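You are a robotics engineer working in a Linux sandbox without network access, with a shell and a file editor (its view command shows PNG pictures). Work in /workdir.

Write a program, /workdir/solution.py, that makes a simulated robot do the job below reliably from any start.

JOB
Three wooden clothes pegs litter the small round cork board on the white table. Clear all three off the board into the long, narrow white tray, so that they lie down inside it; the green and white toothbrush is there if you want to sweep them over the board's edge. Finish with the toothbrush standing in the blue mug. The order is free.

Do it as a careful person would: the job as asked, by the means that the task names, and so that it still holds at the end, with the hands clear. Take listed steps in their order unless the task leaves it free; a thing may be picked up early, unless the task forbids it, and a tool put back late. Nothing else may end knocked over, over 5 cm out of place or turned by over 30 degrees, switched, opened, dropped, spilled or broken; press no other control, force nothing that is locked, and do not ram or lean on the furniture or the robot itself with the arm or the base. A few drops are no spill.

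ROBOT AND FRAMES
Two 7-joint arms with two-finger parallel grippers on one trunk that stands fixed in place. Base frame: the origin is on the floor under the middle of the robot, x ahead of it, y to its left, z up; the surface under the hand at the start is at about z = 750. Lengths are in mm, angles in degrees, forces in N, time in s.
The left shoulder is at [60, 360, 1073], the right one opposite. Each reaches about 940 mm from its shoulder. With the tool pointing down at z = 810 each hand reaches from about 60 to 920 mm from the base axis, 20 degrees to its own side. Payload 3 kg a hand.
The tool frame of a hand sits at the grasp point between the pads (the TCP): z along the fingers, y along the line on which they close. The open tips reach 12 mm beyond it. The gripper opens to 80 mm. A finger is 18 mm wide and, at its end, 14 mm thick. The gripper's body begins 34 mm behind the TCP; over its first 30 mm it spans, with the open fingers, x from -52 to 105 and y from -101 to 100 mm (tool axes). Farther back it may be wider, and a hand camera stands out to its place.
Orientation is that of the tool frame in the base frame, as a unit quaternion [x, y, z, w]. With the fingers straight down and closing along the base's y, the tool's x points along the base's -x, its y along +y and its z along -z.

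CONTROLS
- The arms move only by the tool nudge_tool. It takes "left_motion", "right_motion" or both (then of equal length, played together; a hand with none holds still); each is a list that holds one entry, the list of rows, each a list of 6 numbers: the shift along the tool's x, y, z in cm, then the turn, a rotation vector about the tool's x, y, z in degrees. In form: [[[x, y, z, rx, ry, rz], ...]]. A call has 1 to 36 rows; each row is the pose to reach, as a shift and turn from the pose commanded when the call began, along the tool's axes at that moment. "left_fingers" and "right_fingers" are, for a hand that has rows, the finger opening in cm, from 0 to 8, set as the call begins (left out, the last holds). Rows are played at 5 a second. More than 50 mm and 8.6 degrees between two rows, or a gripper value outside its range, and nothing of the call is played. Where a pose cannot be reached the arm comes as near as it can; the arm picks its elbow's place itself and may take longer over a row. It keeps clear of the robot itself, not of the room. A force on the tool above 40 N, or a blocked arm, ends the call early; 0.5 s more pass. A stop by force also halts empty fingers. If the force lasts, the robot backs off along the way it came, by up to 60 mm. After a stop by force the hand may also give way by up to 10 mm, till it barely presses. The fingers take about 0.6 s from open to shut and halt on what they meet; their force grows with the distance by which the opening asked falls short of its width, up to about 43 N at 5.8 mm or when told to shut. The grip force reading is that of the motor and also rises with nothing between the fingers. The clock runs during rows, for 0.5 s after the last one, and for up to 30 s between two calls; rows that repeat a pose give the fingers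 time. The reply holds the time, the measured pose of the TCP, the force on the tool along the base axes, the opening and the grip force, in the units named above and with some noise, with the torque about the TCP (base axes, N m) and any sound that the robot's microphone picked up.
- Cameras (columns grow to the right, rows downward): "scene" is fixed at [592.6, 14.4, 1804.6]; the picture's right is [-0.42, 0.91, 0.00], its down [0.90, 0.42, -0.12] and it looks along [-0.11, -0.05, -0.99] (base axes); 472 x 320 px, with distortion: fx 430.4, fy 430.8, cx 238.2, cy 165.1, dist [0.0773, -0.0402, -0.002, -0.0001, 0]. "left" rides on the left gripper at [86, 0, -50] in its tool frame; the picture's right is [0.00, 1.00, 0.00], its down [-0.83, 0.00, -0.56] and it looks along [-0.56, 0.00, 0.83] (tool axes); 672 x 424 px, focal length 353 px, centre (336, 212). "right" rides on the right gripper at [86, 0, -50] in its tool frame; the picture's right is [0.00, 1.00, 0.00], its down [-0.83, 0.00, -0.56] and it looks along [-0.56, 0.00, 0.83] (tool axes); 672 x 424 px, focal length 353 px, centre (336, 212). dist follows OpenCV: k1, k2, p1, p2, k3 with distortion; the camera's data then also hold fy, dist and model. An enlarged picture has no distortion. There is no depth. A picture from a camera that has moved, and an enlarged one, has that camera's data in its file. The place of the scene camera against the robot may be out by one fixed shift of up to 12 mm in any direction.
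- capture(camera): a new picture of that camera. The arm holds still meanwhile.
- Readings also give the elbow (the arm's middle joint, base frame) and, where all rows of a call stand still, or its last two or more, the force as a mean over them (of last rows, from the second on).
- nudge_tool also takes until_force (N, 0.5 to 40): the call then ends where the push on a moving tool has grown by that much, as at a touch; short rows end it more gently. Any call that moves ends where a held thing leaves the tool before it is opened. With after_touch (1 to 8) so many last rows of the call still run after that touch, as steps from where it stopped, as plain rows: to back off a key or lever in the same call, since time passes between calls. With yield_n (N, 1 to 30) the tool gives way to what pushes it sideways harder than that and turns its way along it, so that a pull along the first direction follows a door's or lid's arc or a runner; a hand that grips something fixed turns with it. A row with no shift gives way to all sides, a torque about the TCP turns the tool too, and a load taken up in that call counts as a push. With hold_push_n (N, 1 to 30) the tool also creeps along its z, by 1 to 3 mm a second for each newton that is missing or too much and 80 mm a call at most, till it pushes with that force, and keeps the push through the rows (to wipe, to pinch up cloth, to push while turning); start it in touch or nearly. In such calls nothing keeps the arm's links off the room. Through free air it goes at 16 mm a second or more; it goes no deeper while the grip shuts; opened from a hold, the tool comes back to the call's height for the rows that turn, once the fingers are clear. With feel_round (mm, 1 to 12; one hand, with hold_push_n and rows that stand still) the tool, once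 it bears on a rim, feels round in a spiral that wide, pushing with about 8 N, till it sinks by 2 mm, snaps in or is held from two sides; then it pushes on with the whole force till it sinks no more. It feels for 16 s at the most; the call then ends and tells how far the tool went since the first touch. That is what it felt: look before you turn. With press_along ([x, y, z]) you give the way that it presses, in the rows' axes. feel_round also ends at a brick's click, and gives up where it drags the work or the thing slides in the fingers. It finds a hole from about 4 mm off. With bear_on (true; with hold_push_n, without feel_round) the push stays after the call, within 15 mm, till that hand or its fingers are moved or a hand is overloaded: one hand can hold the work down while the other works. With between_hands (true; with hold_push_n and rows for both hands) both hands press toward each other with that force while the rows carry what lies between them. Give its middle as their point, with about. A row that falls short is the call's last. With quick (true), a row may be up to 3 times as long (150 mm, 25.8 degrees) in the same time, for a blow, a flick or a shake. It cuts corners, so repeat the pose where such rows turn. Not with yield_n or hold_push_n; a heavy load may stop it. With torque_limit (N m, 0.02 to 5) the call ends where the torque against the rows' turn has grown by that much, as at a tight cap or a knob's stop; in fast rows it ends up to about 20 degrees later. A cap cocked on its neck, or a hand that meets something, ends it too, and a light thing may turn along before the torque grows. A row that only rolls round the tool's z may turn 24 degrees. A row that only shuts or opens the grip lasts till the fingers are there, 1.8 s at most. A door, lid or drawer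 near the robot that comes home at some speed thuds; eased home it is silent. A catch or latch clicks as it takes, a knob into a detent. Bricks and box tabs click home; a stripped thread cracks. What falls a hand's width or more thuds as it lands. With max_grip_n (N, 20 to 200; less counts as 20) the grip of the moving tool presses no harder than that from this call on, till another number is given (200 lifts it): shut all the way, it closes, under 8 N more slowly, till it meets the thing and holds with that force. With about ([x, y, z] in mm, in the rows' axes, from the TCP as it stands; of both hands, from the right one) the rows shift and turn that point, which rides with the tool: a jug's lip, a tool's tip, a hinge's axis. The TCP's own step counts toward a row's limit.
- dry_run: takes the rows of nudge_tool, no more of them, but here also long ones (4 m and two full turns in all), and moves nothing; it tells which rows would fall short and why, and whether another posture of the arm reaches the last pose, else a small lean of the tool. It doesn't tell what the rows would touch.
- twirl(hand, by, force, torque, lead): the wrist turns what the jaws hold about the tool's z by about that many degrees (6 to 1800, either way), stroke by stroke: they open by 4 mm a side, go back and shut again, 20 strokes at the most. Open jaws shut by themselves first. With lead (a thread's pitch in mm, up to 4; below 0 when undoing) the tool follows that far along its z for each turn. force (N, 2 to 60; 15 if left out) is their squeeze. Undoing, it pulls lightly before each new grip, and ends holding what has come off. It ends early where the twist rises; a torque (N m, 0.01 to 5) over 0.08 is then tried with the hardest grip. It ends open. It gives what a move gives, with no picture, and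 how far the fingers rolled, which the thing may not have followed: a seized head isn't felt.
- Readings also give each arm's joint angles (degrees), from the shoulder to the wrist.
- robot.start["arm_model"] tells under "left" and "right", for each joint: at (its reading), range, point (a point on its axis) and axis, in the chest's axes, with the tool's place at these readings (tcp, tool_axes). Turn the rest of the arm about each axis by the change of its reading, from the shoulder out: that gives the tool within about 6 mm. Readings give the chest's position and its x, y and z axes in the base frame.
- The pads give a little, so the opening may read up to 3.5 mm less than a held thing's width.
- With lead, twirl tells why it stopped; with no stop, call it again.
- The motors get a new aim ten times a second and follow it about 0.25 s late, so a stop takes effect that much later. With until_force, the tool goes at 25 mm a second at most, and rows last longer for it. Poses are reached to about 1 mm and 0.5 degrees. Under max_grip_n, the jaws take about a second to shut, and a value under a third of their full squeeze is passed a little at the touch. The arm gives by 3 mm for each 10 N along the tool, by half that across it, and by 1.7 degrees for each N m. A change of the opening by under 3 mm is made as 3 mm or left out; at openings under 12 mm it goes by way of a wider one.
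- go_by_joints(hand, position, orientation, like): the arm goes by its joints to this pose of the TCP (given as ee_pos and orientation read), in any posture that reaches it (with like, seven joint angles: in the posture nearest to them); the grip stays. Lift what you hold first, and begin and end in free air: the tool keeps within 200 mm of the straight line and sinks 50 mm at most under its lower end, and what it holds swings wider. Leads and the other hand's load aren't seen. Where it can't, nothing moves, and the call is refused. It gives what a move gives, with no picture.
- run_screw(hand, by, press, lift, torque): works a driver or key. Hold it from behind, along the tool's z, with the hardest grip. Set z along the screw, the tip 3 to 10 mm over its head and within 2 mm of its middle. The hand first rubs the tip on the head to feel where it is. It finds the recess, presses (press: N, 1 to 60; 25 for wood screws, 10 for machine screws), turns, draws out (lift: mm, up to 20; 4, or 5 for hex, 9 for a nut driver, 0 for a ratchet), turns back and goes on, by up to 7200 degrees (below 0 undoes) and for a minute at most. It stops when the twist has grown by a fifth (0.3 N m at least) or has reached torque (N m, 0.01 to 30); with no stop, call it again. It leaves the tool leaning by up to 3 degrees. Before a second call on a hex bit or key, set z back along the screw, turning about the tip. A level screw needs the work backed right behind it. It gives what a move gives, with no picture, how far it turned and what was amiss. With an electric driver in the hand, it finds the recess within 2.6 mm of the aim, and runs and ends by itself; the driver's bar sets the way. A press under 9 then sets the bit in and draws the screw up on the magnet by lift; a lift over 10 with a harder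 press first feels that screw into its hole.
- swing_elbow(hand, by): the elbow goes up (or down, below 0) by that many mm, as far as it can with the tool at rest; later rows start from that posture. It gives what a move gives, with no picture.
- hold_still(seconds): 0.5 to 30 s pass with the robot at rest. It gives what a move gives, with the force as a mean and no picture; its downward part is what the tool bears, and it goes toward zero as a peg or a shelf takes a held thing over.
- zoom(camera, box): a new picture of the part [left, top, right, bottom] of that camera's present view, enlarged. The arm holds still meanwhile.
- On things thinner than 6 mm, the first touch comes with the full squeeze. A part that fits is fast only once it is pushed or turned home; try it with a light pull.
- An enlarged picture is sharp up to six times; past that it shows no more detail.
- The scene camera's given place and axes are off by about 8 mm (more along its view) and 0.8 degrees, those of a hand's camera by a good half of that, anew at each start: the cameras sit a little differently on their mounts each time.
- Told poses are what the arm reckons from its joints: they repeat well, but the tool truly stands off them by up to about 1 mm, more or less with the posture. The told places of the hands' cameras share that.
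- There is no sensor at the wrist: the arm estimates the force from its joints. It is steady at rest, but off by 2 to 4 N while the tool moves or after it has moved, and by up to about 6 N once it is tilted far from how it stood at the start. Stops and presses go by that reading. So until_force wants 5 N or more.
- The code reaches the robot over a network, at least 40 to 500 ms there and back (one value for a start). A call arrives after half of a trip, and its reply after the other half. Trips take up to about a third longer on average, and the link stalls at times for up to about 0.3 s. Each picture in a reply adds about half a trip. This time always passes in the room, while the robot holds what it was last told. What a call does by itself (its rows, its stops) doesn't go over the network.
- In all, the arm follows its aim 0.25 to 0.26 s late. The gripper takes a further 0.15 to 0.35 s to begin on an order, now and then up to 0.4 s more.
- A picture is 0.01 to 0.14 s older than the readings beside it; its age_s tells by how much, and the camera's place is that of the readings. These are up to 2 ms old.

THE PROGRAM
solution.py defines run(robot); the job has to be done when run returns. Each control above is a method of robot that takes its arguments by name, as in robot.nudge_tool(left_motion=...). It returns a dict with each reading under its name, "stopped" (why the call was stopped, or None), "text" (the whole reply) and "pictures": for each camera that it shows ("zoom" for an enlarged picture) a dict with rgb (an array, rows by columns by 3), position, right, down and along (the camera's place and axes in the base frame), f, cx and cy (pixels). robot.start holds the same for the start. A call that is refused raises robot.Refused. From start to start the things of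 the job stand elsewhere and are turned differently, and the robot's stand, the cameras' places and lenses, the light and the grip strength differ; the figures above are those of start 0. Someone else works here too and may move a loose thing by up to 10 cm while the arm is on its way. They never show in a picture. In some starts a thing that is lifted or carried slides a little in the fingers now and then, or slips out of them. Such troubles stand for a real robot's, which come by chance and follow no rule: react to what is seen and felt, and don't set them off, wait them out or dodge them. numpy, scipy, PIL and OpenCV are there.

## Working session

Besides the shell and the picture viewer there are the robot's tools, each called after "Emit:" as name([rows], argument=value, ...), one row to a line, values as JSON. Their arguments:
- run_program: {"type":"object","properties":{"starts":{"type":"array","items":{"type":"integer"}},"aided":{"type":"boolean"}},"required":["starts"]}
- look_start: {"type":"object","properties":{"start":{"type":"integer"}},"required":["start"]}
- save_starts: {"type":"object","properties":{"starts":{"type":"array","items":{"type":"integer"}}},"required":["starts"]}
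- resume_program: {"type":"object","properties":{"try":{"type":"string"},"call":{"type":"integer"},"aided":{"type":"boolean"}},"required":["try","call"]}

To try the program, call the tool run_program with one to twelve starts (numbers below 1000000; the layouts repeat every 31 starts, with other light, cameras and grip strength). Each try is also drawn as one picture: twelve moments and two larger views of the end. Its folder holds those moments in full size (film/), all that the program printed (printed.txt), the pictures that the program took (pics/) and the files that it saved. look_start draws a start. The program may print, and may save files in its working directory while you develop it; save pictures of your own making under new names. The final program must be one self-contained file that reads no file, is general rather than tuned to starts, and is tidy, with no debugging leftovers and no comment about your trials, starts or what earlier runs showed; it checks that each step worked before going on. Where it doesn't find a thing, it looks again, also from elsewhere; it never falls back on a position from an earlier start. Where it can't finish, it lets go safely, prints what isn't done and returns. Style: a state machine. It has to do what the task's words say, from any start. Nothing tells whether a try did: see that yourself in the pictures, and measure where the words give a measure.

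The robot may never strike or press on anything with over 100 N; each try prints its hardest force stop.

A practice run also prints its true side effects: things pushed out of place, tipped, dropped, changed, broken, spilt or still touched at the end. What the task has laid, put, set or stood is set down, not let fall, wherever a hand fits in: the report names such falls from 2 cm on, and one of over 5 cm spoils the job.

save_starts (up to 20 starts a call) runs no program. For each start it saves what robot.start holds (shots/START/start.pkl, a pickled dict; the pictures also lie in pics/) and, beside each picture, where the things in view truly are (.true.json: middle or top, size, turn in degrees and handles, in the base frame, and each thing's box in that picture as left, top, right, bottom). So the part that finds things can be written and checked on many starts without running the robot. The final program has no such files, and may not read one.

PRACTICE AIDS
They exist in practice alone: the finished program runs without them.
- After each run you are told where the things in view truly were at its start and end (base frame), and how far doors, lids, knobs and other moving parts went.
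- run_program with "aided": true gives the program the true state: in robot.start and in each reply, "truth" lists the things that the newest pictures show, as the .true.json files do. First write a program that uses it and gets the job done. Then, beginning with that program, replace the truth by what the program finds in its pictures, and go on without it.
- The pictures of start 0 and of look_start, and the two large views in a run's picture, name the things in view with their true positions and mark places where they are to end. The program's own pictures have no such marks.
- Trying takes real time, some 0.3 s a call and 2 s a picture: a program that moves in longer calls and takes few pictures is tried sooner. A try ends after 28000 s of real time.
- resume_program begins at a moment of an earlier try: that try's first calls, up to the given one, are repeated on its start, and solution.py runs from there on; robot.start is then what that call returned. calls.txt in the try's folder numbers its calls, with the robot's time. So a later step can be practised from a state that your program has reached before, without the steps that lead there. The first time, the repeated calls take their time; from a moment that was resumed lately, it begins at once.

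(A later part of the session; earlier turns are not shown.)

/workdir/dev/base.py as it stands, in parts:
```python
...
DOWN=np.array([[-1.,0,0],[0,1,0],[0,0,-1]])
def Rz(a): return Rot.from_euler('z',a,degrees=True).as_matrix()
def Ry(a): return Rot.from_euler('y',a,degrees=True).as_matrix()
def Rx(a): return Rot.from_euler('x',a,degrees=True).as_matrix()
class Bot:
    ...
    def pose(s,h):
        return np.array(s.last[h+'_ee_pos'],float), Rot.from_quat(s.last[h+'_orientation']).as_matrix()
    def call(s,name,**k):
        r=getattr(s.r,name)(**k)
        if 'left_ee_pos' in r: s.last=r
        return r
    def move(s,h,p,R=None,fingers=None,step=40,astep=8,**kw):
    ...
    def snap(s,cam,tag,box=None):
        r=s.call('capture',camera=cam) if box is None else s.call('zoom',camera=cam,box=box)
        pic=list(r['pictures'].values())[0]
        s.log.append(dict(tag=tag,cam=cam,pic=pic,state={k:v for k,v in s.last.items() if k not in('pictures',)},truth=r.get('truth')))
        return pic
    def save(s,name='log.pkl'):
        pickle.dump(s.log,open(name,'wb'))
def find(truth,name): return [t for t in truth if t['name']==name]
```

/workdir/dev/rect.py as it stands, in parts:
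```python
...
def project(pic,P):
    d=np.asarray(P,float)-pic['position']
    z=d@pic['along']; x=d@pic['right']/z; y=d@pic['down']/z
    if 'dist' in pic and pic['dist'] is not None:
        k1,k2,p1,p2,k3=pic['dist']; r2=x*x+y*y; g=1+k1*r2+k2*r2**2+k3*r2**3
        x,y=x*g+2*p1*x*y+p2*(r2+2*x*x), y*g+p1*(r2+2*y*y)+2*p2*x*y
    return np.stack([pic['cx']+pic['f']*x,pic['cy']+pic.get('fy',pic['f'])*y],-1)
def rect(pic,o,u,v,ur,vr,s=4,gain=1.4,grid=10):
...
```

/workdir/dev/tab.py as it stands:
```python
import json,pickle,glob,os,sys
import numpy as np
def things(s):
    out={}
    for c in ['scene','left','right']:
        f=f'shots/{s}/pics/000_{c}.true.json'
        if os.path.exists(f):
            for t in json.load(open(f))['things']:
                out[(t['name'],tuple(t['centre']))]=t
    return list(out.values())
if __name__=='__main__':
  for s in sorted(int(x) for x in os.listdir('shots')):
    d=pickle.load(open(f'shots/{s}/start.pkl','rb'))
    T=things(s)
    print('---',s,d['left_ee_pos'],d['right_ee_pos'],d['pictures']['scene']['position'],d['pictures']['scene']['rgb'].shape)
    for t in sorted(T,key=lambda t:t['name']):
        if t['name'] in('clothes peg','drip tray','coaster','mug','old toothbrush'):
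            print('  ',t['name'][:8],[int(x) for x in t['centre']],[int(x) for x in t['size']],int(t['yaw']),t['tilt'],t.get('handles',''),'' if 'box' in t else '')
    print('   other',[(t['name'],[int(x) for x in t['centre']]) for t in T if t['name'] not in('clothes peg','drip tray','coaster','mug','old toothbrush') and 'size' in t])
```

View /workdir/view/a.png

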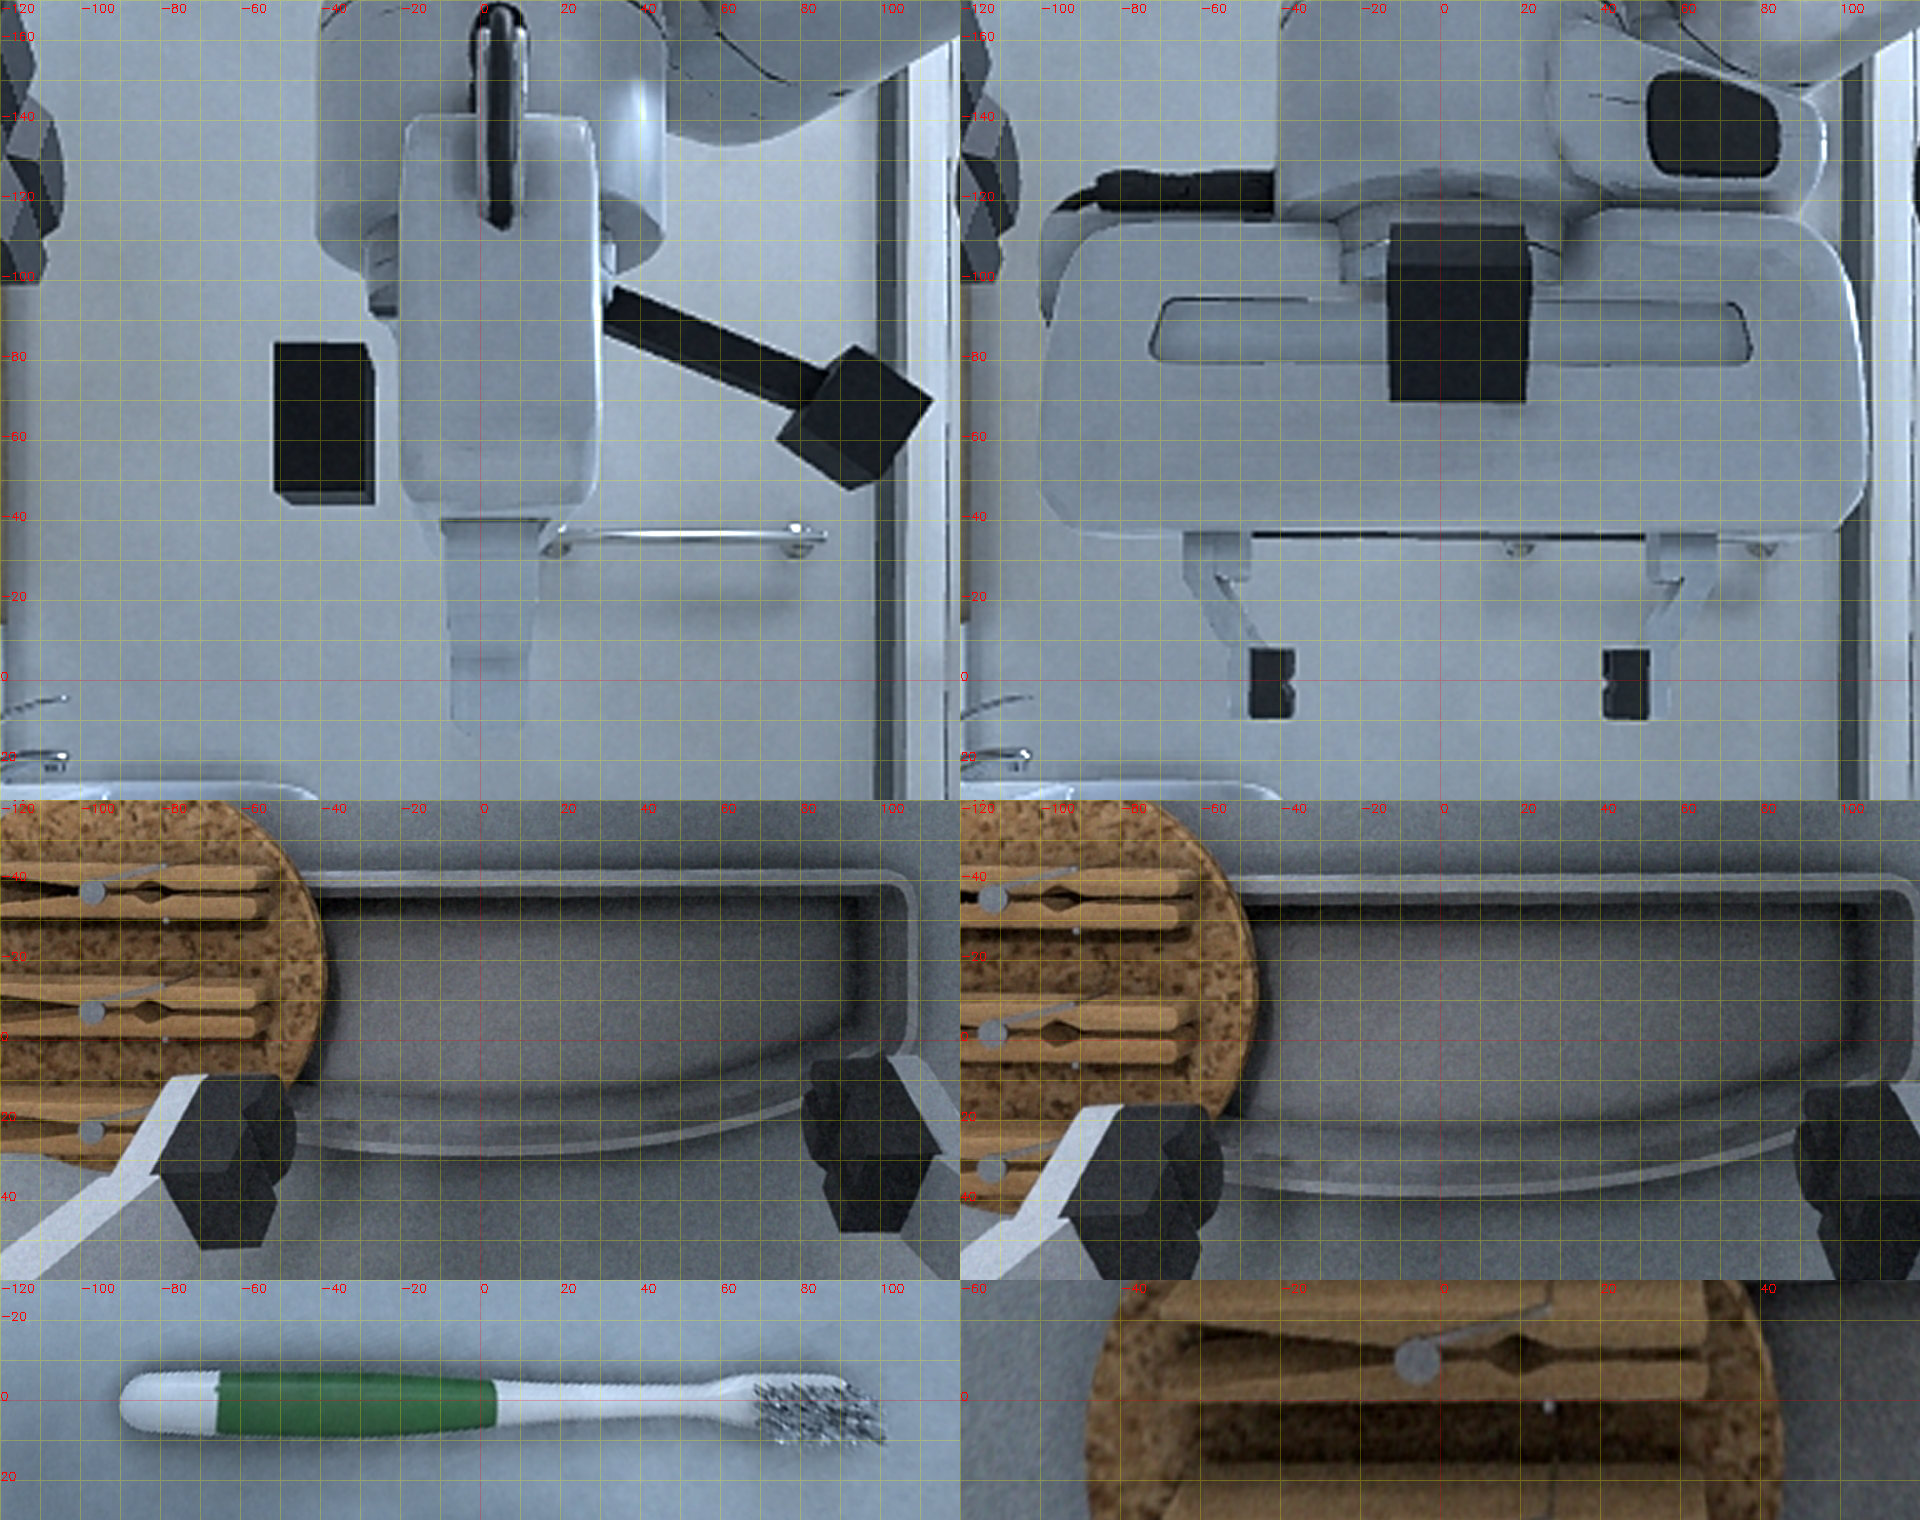

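View /workdir/runs/003_start0/film.png

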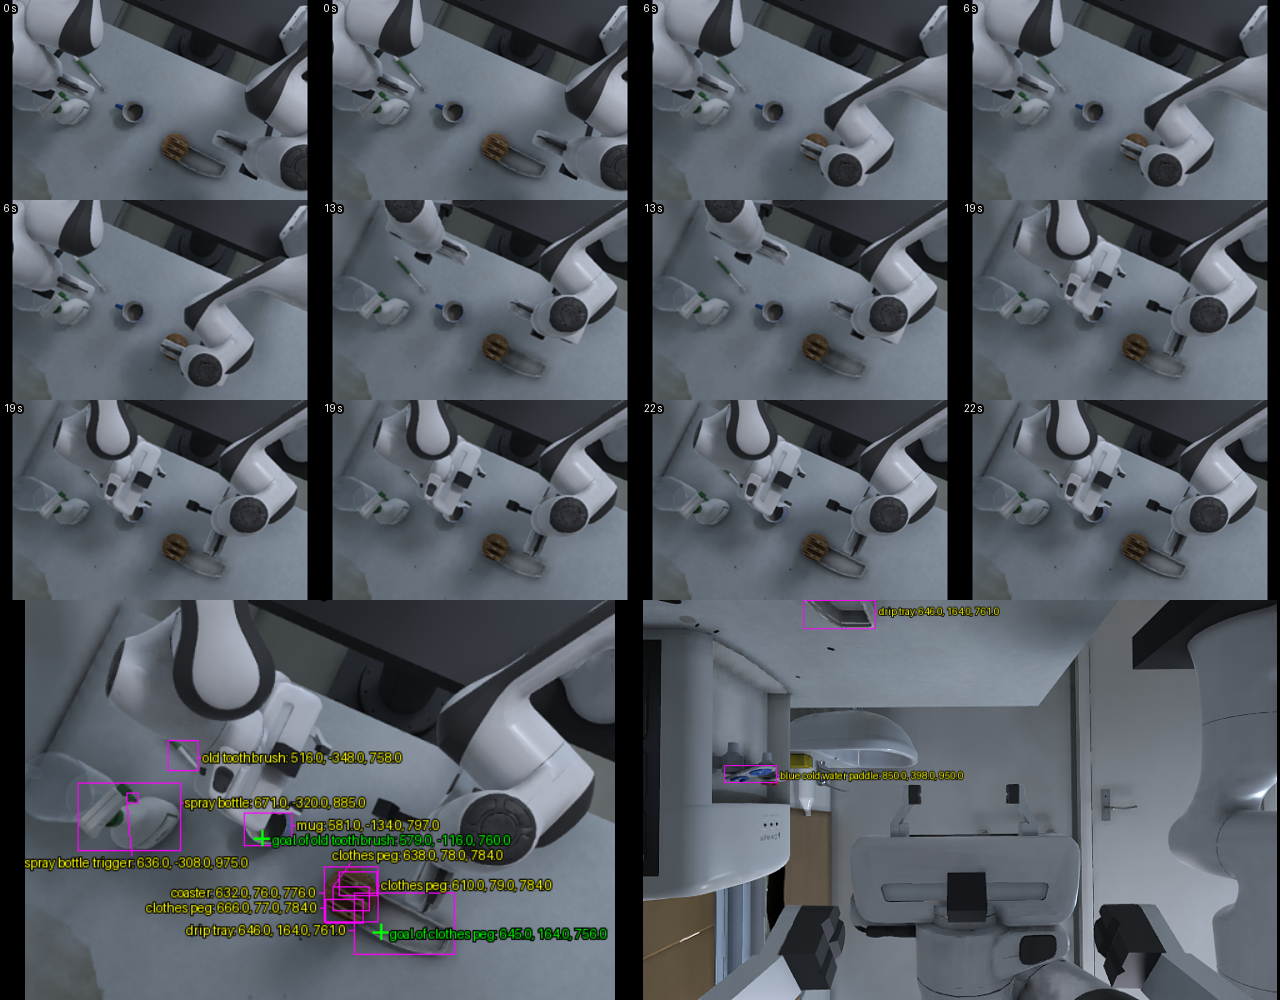

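```bash
cd /workdir; cat > dev/rel.py <<'E'
import sys; sys.path.insert(0,'dev')
from tab import *
def g(T,n):
    l=[t for t in T if t['name']==n]; return l[0] if l else None
for s in range(31):
    T=things(s)+(things(s+31) if s+31<40 else [])
    tr=g(T,'drip tray'); mug=g(T,'mug'); tb=g(T,'old toothbrush'); bo=g(T,'spray bottle'); jug=g(T,'measuring jug'); pad=g(T,'blue cold water paddle'); co=g(T,'coaster'); trg=g(T,'spray bottle trigger')
    a=np.radians(tr['yaw']); u=np.array([np.cos(a),np.sin(a)]); v=np.array([np.sin(a),-np.cos(a)]); c=np.array(tr['centre'][:2])
    f=lambda p:(int((np.array(p[:2])-c)@u),int((np.array(p[:2])-c)@v))
    h=np.array(mug['handles'][0][:2]); m=np.array(mug['centre'][:2]); d=(h-m)/np.linalg.norm(h-m)
    body=m-d*19
    print(s,'co',f(co['centre']),'mugbody',f(body),'handle',f(h),'| tb',[int(x) for x in tb['centre'][:2]],int(tb['yaw']),'bottle-tb',[int(x) for x in np.array(bo['centre'][:2])-tb['centre'][:2]],int(bo['yaw']),'bottle-mug',[int(x) for x in np.array(bo['centre'][:2])-body],'paddle',pad and [int(x) for x in pad['centre'][:2]],'co',[int(x) for x in co['centre'][:2]])
E
python3 dev/rel.py
```

```text
0 co (-88, -10) mugbody (-281, -56) handle (-352, -48) | tb [516, -348] 67 bottle-tb [155, 28] -20 bottle-mug [91, -204] paddle [850, 398] co [632, 76]
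1 co (-88, -10) mugbody (77, -107) handle (5, -110) | tb [435, -134] -41 bottle-tb [180, -84] -20 bottle-mug [-41, -237] paddle [850, 348] co [566, 188]
2 co (-88, -11) mugbody (255, -162) handle (208, -106) | tb [399, -161] -93 bottle-tb [97, -159] -20 bottle-mug [-96, -164] paddle [850, 398] co [441, 188]
3 co (-89, -11) mugbody (71, -217) handle (14, -261) | tb [457, -43] 31 bottle-tb [208, -124] -20 bottle-mug [-14, -149] paddle [900, 398] co [702, 243]
4 co (-89, -11) mugbody (-140, 165) handle (-95, 223) | tb [472, -400] 45 bottle-tb [173, -20] -20 bottle-mug [63, -219] paddle [850, 298] co [544, -20]
5 co (-88, -10) mugbody (-143, -238) handle (-95, -183) | tb [332, -184] -101 bottle-tb [185, -186] -20 bottle-mug [-166, -190] paddle [850, 348] co [653, 53]
6 co (-89, -10) mugbody (247, -36) handle (319, -47) | tb [475, -294] -118 bottle-tb [140, 5] -20 bottle-mug [8, -244] paddle [850, 398] co [720, 273]
7 co (-89, -11) mugbody (-280, -127) handle (-348, -152) | tb [470, -299] 132 bottle-tb [225, -71] -20 bottle-mug [0, -169] paddle [850, 348] co [701, 23]
8 co (-89, -10) mugbody (-248, 35) handle (-202, 91) | tb [309, -191] 88 bottle-tb [306, -85] -20 bottle-mug [-38, -160] paddle [850, 348] co [593, 39]
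9 co (-87, -11) mugbody (129, -216) handle (97, -151) | tb [374, -208] 172 bottle-tb [113, -212] -20 bottle-mug [-149, -204] paddle [850, 298] co [614, 83]
10 co (-88, -11) mugbody (4, -291) handle (73, -267) | tb [321, -69] 86 bottle-tb [252, -301] -20 bottle-mug [-39, -230] paddle [850, 348] co [686, 146]
11 co (-88, -12) mugbody (164, -145) handle (236, -147) | tb [507, -347] 64 bottle-tb [158, -15] -20 bottle-mug [0, -172] paddle None co [646, 96]
12 co (-89, -12) mugbody (176, 303) handle (164, 232) | tb [447, -310] -93 bottle-tb [229, -60] -20 bottle-mug [7, -133] paddle [850, 348] co [493, 137]
13 co (-88, -11) mugbody (-112, 117) handle (-184, 107) | tb [423, -339] 137 bottle-tb [192, -43] -20 bottle-mug [32, -201] paddle [850, 298] co [537, -58]
14 co (-88, -11) mugbody (-270, 22) handle (-311, -37) | tb [455, -310] -112 bottle-tb [198, -60] -20 bottle-mug [-24, -162] paddle [850, 348] co [633, -28]
15 co (-89, -11) mugbody (117, -116) handle (94, -186) | tb [684, -28] -14 bottle-tb [-19, -183] -20 bottle-mug [-50, -300] paddle [900, 348] co [610, 296]
16 co (-88, -11) mugbody (-369, -295) handle (-324, -351) | tb [338, -333] -78 bottle-tb [175, -37] -20 bottle-mug [-160, -20] paddle [850, 348] co [690, 50]
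17 co (-88, -12) mugbody (158, -71) handle (214, -25) | tb [372, -289] -28 bottle-tb [243, -12] -20 bottle-mug [-67, -397] paddle [850, 348] co [553, -122]
18 co (-89, -11) mugbody (218, 212) handle (239, 282) | tb [532, -237] -168 bottle-tb [111, -133] -20 bottle-mug [-65, -201] paddle [800, 348] co [479, 135]
19 co (-88, -11) mugbody (185, -69) handle (258, -73) | tb [590, 48] -27 bottle-tb [75, -199] -20 bottle-mug [-65, -201] paddle None co [686, 327]
20 co (-88, -10) mugbody (-219, 229) handle (-183, 292) | tb [420, 48] 145 bottle-tb [245, -305] -20 bottle-mug [-7, -114] paddle None co [559, 107]
21 co (-88, -12) mugbody (-174, -177) handle (-138, -113) | tb [409, -174] 110 bottle-tb [128, -196] -20 bottle-mug [-156, -305] paddle [850, 348] co [659, 118]
22 co (-88, -11) mugbody (41, -171) handle (112, -154) | tb [420, -110] 56 bottle-tb [104, -210] -20 bottle-mug [-104, -378] paddle None co [468, 188]
23 co (-88, -11) mugbody (105, -108) handle (38, -134) | tb [294, 129] -60 bottle-tb [271, -331] -20 bottle-mug [-42, -314] paddle [800, 348] co [510, 306]
24 co (-88, -12) mugbody (75, 105) handle (3, 104) | tb [406, -4] -111 bottle-tb [259, -268] -20 bottle-mug [-61, -310] paddle None co [567, 162]
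25 co (-89, -11) mugbody (-368, 184) handle (-439, 196) | tb [512, -65] -109 bottle-tb [167, -255] -20 bottle-mug [54, -157] paddle [850, 398] co [542, 169]
26 co (-88, -10) mugbody (-75, -240) handle (-147, -252) | tb [475, -135] 65 bottle-tb [140, -186] -20 bottle-mug [-46, -242] paddle [850, 348] co [699, 148]
27 co (-88, -11) mugbody (-403, -71) handle (-468, -102) | tb [415, -198] 85 bottle-tb [114, -172] -20 bottle-mug [-122, -137] paddle [850, 348] co [595, 83]
28 co (-88, -11) mugbody (50, -160) handle (-16, -186) | tb [359, -432] -139 bottle-tb [222, 12] -20 bottle-mug [-93, -369] paddle [850, 298] co [525, 88]
29 co (-88, -11) mugbody (89, -213) handle (139, -159) | tb [474, -271] -169 bottle-tb [80, -99] -20 bottle-mug [-86, -338] paddle None co [717, 227]
30 co (-88, -11) mugbody (-190, 8) handle (-182, 80) | tb [512, -58] 172 bottle-tb [103, -268] -20 bottle-mug [-56, -151] paddle [850, 348] co [660, -71]
```

```bash
cd /workdir; cat > dev/ex2.py <<'E'
CAM=np.array([86,0,-50.]); ALONG=np.array([-0.5625,0,0.8268])
def lookpose(target,dist,yaw,tilt,roll=0,up=8):
    R=Rz(yaw)@DOWN@Rx(roll)@Ry(tilt)
    a=Ry(up)@ALONG
    return np.array(target,float)-R@(CAM+a*dist),R
def run(robot):
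    b=Bot(robot)
    T=robot.start['truth']
    co=np.array(find(T,'coaster')[0]['centre']); tr=np.array(find(T,'drip tray')[0]['centre'])
    for h,o,park in (('left','right',[450,-250,1120]),('right','left',[450,330,1120])):
        b.move(o,park,DOWN)
        b.move(h,[co[0]-30,co[1],1050],DOWN)
        for w in (80,50,20,80):
            b.move(h,b.pose(h)[0],fingers=w); b.call('hold_still',seconds=1)
            b.snap(h,'fing%d'%w)
            if w in(80,20): b.snap(h,'fingz%d'%w,[100,260,580,424] if w==80 else [220,260,460,424])
        s=-1 if h=='left' else 1
        for yaw,tilt,roll,d in [(0,0,0,230),(0,30,0,220),(s*50,10,0,230),(s*100,20,0,230),(s*150,25,0,240),(s*90,20,20,240),(s*20,20,-20,240),(-s*40,15,0,240),(-s*20,30,15,300)]:
            p,R=lookpose((co+tr)/2,d,yaw,tilt,roll)
            b.move(h,p,R); b.call('hold_still',seconds=0.5)
            b.snap(h,'ba')
        b.move(h,[co[0]-50,co[1],1100],DOWN)
    b.save()
E
cat dev/base.py dev/ex2.py > solution.py
```

```text
(no output)
```

Emit:
run_program(starts=[2,28,18], aided=true)

```text
start 2: the program ran to its end; ended at 120 s after 90 calls; force stops 1, the hardest at 40 N; side effects: none; picture: runs/004_start2/film.png
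truly, at the start (base frame, mm): clothes peg middle [407.0, 187.0, 784.0], turned -91.0 degrees; drip tray middle [430.0, 100.0, 761.0], turned -90.0 degrees; clothes peg middle [463.0, 186.0, 784.0], turned -91.0 degrees; clothes peg middle [435.0, 186.0, 784.0], turned -91.0 degrees; old toothbrush middle [399.0, -161.0, 758.0], turned -93.0 degrees; mug middle [578.0, -143.0, 797.0], turned 139.0 degrees; spray bottle trigger middle [461.0, -308.0, 975.0], turned to -0.0 degrees (shut 0.0, open 20.0); spray bottle middle [496.0, -320.0, 885.0], turned -20.0 degrees; coaster middle [441.0, 188.0, 776.0], turned -91.0 degrees; measuring jug middle [501.0, -475.0, 822.0], turned -90.0 degrees
truly, at the end (base frame, mm): clothes peg middle [407.0, 187.0, 784.0], turned -91.0 degrees; drip tray middle [430.0, 100.0, 761.0], turned -90.0 degrees; clothes peg middle [463.0, 186.0, 784.0], turned -91.0 degrees; clothes peg middle [435.0, 186.0, 784.0], turned -91.0 degrees; old toothbrush middle [399.0, -161.0, 758.0], turned -93.0 degrees; mug middle [578.0, -143.0, 797.0], turned 139.0 degrees; coaster middle [441.0, 188.0, 776.0], turned -91.0 degrees; dry dropping middle [711.0, 378.0, 752.0], turned -35.0 degrees
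truly, parts that move: spray bottle trigger turns from 0 (shut) to 20 (open) degrees: -0 at the start, -0 to -0 on the way, -0 at the end
STOP stopped in row 5 (left hand): the force on the tool passed its limit at 40 N (the readings are from after the stop) (hand on the other arm); the commanded pose is now the measured one

start 28: the program ran to its end; ended at 103 s after 90 calls; force stops 0; side effects: none; picture: runs/004_start28/film.png
truly, at the start (base frame, mm): clothes peg middle [491.0, 87.0, 784.0], turned -91.0 degrees; drip tray middle [514.0, 0.0, 761.0], turned -90.0 degrees; clothes peg middle [547.0, 86.0, 784.0], turned -91.0 degrees; clothes peg middle [519.0, 86.0, 784.0], turned -91.0 degrees; old toothbrush middle [359.0, -432.0, 758.0], turned -139.0 degrees; mug middle [681.0, -33.0, 797.0], turned 69.0 degrees; spray bottle trigger middle [546.0, -408.0, 975.0], turned to -0.0 degrees (shut 0.0, open 20.0); blue cold water paddle middle [850.0, 298.0, 950.0], turned to -0.0 degrees (shut 0.0, open 20.0); red hot water paddle middle [854.0, 401.0, 950.0], turned to -0.0 degrees (shut 0.0, open 20.0); spray bottle middle [581.0, -420.0, 885.0], turned -20.0 degrees; dry dropping middle [711.0, 278.0, 752.0], turned -35.0 degrees; measuring jug middle [585.0, -575.0, 822.0], turned -90.0 degrees; coaster middle [525.0, 88.0, 776.0], turned -91.0 degrees; water dispenser middle [990.0, 347.0, 942.0], turned -92.0 degrees
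truly, at the end (base frame, mm): clothes peg middle [491.0, 87.0, 784.0], turned -91.0 degrees; drip tray middle [514.0, 0.0, 761.0], turned -90.0 degrees; clothes peg middle [547.0, 86.0, 784.0], turned -91.0 degrees; clothes peg middle [519.0, 86.0, 784.0], turned -91.0 degrees; old toothbrush middle [359.0, -432.0, 758.0], turned -139.0 degrees; mug middle [681.0, -33.0, 797.0], turned 69.0 degrees; coaster middle [525.0, 88.0, 776.0], turned -91.0 degrees
truly, parts that move: spray bottle trigger turns from 0 (shut) to 20 (open) degrees: -0 at the start, -0 to -0 on the way, -0 at the end; blue cold water paddle turns from 0 (shut) to 20 (open) degrees: -0 at the start, -0 to -0 on the way, -0 at the end; red hot water paddle turns from 0 (shut) to 20 (open) degrees: -0 at the start, -0 to -0 on the way, -0 at the end

start 18: the program ran to its end; ended at 92 s after 90 calls; force stops 2, the hardest at 40 N; side effects: none; picture: runs/004_start18/film.png
truly, at the start (base frame, mm): clothes peg middle [471.0, 102.0, 784.0], turned -18.0 degrees; drip tray middle [561.0, 98.0, 761.0], turned -17.0 degrees; clothes peg middle [488.0, 156.0, 784.0], turned -18.0 degrees; clothes peg middle [480.0, 129.0, 784.0], turned -18.0 degrees; old toothbrush middle [532.0, -237.0, 758.0], turned -168.0 degrees; mug middle [708.0, -188.0, 797.0], turned -90.0 degrees; spray bottle trigger middle [608.0, -358.0, 975.0], turned to -0.0 degrees (shut 0.0, open 20.0); blue cold water paddle middle [800.0, 348.0, 950.0], turned to -0.0 degrees (shut 0.0, open 20.0); red hot water paddle middle [804.0, 450.0, 950.0], turned to -0.0 degrees (shut 0.0, open 20.0); spray bottle middle [643.0, -370.0, 885.0], turned -20.0 degrees; dry dropping middle [661.0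, 328.0, 752.0], turned -35.0 degrees; coaster middle [479.0, 135.0, 776.0], turned -18.0 degrees; measuring jug middle [648.0, -525.0, 822.0], turned -90.0 degrees; water dispenser middle [940.0, 397.0, 942.0], turned -92.0 degrees
truly, at the end (base frame, mm): clothes peg middle [471.0, 102.0, 784.0], turned -18.0 degrees; drip tray middle [561.0, 98.0, 761.0], turned -17.0 degrees; clothes peg middle [488.0, 156.0, 784.0], turned -18.0 degrees; clothes peg middle [480.0, 129.0, 784.0], turned -18.0 degrees; old toothbrush middle [532.0, -237.0, 758.0], turned -168.0 degrees; mug middle [708.0, -188.0, 797.0], turned -90.0 degrees; coaster middle [479.0, 135.0, 776.0], turned -18.0 degrees; blue cold water paddle middle [800.0, 348.0, 950.0], turned to -0.0 degrees (shut 0.0, open 20.0); dry dropping middle [661.0, 328.0, 752.0], turned -35.0 degrees
truly, parts that move: spray bottle trigger turns from 0 (shut) to 20 (open) degrees: -0 at the start, -0 to -0 on the way, -0 at the end; blue cold water paddle turns from 0 (shut) to 20 (open) degrees: -0 at the start, -0 to -0 on the way, -0 at the end; red hot water paddle turns from 0 (shut) to 20 (open) degrees: -0 at the start, -0 to -0 on the way, -0 at the end
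STOP stopped in row 10 (right hand): the force on the tool passed its limit at 40 N (the readings are from after the stop) (hand on the other arm); the commanded pose is now the measured one
STOP stopped in row 6 (left hand): the force on the tool passed its limit at 40 N (the readings are from after the stop) (hand on the other arm); the commanded pose is now the measured one
```

```bash
cd /workdir; cat > dev/ba.py <<'E'
import sys; sys.path.insert(0,'dev')
from rect import *
from scipy.spatial.transform import Rotation as Rot
from scipy.optimize import least_squares
from scipy.sparse import lil_matrix
def frame(pic):
    C=np.stack([pic['right'],pic['down'],pic['along']],1); u,_,v=np.linalg.svd(C); return u@v
def corrected(pic,x):
    C=frame(pic); q=dict(pic); q['position']=pic['position']+C@x[:3]; C2=C@Rot.from_rotvec(x[3:6],degrees=True).as_matrix()
    q['right'],q['down'],q['along']=C2.T; return q
def ba(views,co,verbose=True):
    s=3; x=np.zeros(6)
    for it in range(2):
        sift=cv2.SIFT_create(contrastThreshold=0.01); F=[]
        for e in views:
            pic=corrected(e['pic'],x)
            im=rect(pic,[co[0],co[1],779],[1,0,0],[0,1,0],(-65,65),(-65,65),s=s,grid=0)
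            mask=((im[...,0].astype(int)-im[...,2])>15).astype(np.uint8); mask=cv2.erode(cv2.morphologyEx(mask,cv2.MORPH_CLOSE,np.ones((21,21))),np.ones((11,11)))
            g=cv2.GaussianBlur(cv2.cvtColor(im,cv2.COLOR_RGB2GRAY),(0,0),1.0)
            F.append((g,mask,pic))
        # reference = most vertical view
        ref=int(np.argmin([f[2]['along'][2] for f in F]))
        pts=cv2.goodFeaturesToTrack(F[ref][0],150,0.01,8,mask=F[ref][1]).reshape(-1,2)
        obs=[]
        for vi,(g,mask,pic) in enumerate(F):
            sh,_=cv2.phaseCorrelate((F[ref][0]*F[ref][1]).astype(np.float32),(g*mask).astype(np.float32))
            for pi,p in enumerate(pts):
                a,b=int(p[0]),int(p[1]); r=9; w=30 if it==0 else 5
                if min(a,b)<r+w or max(a,b)>=g.shape[0]-r-w: continue
                t=F[ref][0][b-r:b+r+1,a-r:a+r+1]
                m=cv2.matchTemplate(g[b-r-w:b+r+w+1,a-r-w:a+r+w+1],t,cv2.TM_CCOEFF_NORMED)
                j,i=np.unravel_index(m.argmax(),m.shape)
                if m.max()<0.85 or min(i,j)==0 or max(i,j)==2*w: continue
                di=0.5*(m[j,i-1]-m[j,i+1])/(m[j,i-1]-2*m[j,i]+m[j,i+1]); dj=0.5*(m[j-1,i]-m[j+1,i])/(m[j-1,i]-2*m[j,i]+m[j+1,i])
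                P=np.array([co[0]-65+(a+i-w+di)/s,co[1]-65+(b+j-w+dj)/s,779])
                obs.append((vi,pi,*project(pic,P)))
        obs=np.array(obs); vi=obs[:,0].astype(int); pi=obs[:,1].astype(int)
        cnt=np.bincount(pi,minlength=len(pts)); keep=cnt[pi]>=4; obs,vi,pi=obs[keep],vi[keep],pi[keep]
        ids,pi=np.unique(pi,return_inverse=True); P0=np.c_[co[0]-65+pts[ids,0]/s,co[1]-65+pts[ids,1]/s,np.full(len(ids),779.)]
        nv=len(views)
        def res(z):
            P=z[6+3*nv:].reshape(-1,3); out=np.zeros((len(obs),2)); dv=z[6:6+3*nv].reshape(-1,3)
            for k,e in enumerate(views):
                q=corrected(e['pic'],z[:6]); q['position']=q['position']+dv[k]; m=vi==k
                out[m]=project(q,P[pi[m]])-obs[m,2:]
            return np.r_[out.ravel()/0.3,dv.ravel()/0.3,(P[:,2]-779)/1.0]
        r=least_squares(res,np.r_[x,np.zeros(3*nv),P0.ravel()],loss='cauchy' if it else 'soft_l1',max_nfev=40)
        x=r.x[:6]
    P=r.x[6+3*nv:].reshape(-1,3)
    if verbose: print(np.round(x,2),'n',np.bincount(vi),'medres',np.median(np.abs(r.fun[:2*len(obs)]))*0.3,'z',np.median(P[:,2]),'dv',np.round(np.std(r.x[6:6+3*nv].reshape(-1,3),0),2))
    return x
if __name__=='__main__':
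    out={}
    for s in (2,28,18):
        L=pickle.load(open(f'runs/004_start{s}/log.pkl','rb'))
        for h in('left','right'):
            V=[e for e in L if e['cam']==h and e['tag']=='ba']
            co=[t for e in V for t in e['truth'] if t['name']=='coaster'][0]['centre']
            print(s,h,V[0]['pic']['f'],end=' '); out[s,h]=ba(V,co)
    pickle.dump(out,open('dev/cal.pkl','wb'))
E
time python3 dev/ba.py; python3 - <<'E'
import pickle,cv2,numpy as np
L=pickle.load(open('/workdir/runs/004_start2/log.pkl','rb'))
ims=[e['pic']['rgb'] for e in L if e['tag']=='fingz80']
print([i.shape for i in ims])
cv2.imwrite('/workdir/view/a.png',np.vstack([cv2.resize((255*(i/255.)**0.55).astype(np.uint8),None,fx=2.4,fy=2.4,interpolation=cv2.INTER_CUBIC) for i in ims[::2]])[...,::-1])
E
```

```text
2 left 353.4 [  1.81 -16.7  111.67   0.16  -1.27   0.66] n [11 22 13 19 12  9 13 10  1] medres 0.14551365335395872 z 778.8422723820554 dv [0.28 0.24 1.24]
2 right 353.4 [-3.69  0.02 -9.41 -0.53 -0.25  0.15] n [51 80 71 71 69 69 68 70 68] medres 0.06113446617783325 z 778.9454039018553 dv [0.15 0.11 0.09]
28 left 353.4 [-1.35 -0.69  4.19  0.34  0.23 -0.1 ] n [ 52 115  75 107 109  64  66  86  55] medres 0.07962586913761527 z 778.9209425533961 dv [0.11 0.03 0.13]
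28 right 353.4 [ 2.15  2.05 11.58  0.04 -0.13  0.49] n [ 59 115  77 110 107  69 104  81 100] medres 0.043352879153658826 z 778.934107507489 dv [0.08 0.12 0.09]
18 left 353.4 [-1.74 -0.65  9.48  0.39 -0.1   0.26] n [ 73 108  76 102 106  65  56  80  23] medres 0.05775900034210224 z 778.8948496631822 dv [0.25 0.59 1.46]
18 right 353.4 [ 1.39 -5.13 11.57  0.06  0.11  0.15] n [63 82 62 77 76 77 57 74 61] medres 0.03424084098940483 z 778.893572338538 dv [0.19 0.22 0.94]
[(424, 672, 3), (424, 672, 3), (424, 672, 3), (424, 672, 3)]
real	1m35.935s
user	2m47.098s
sys	0m0.519s
```

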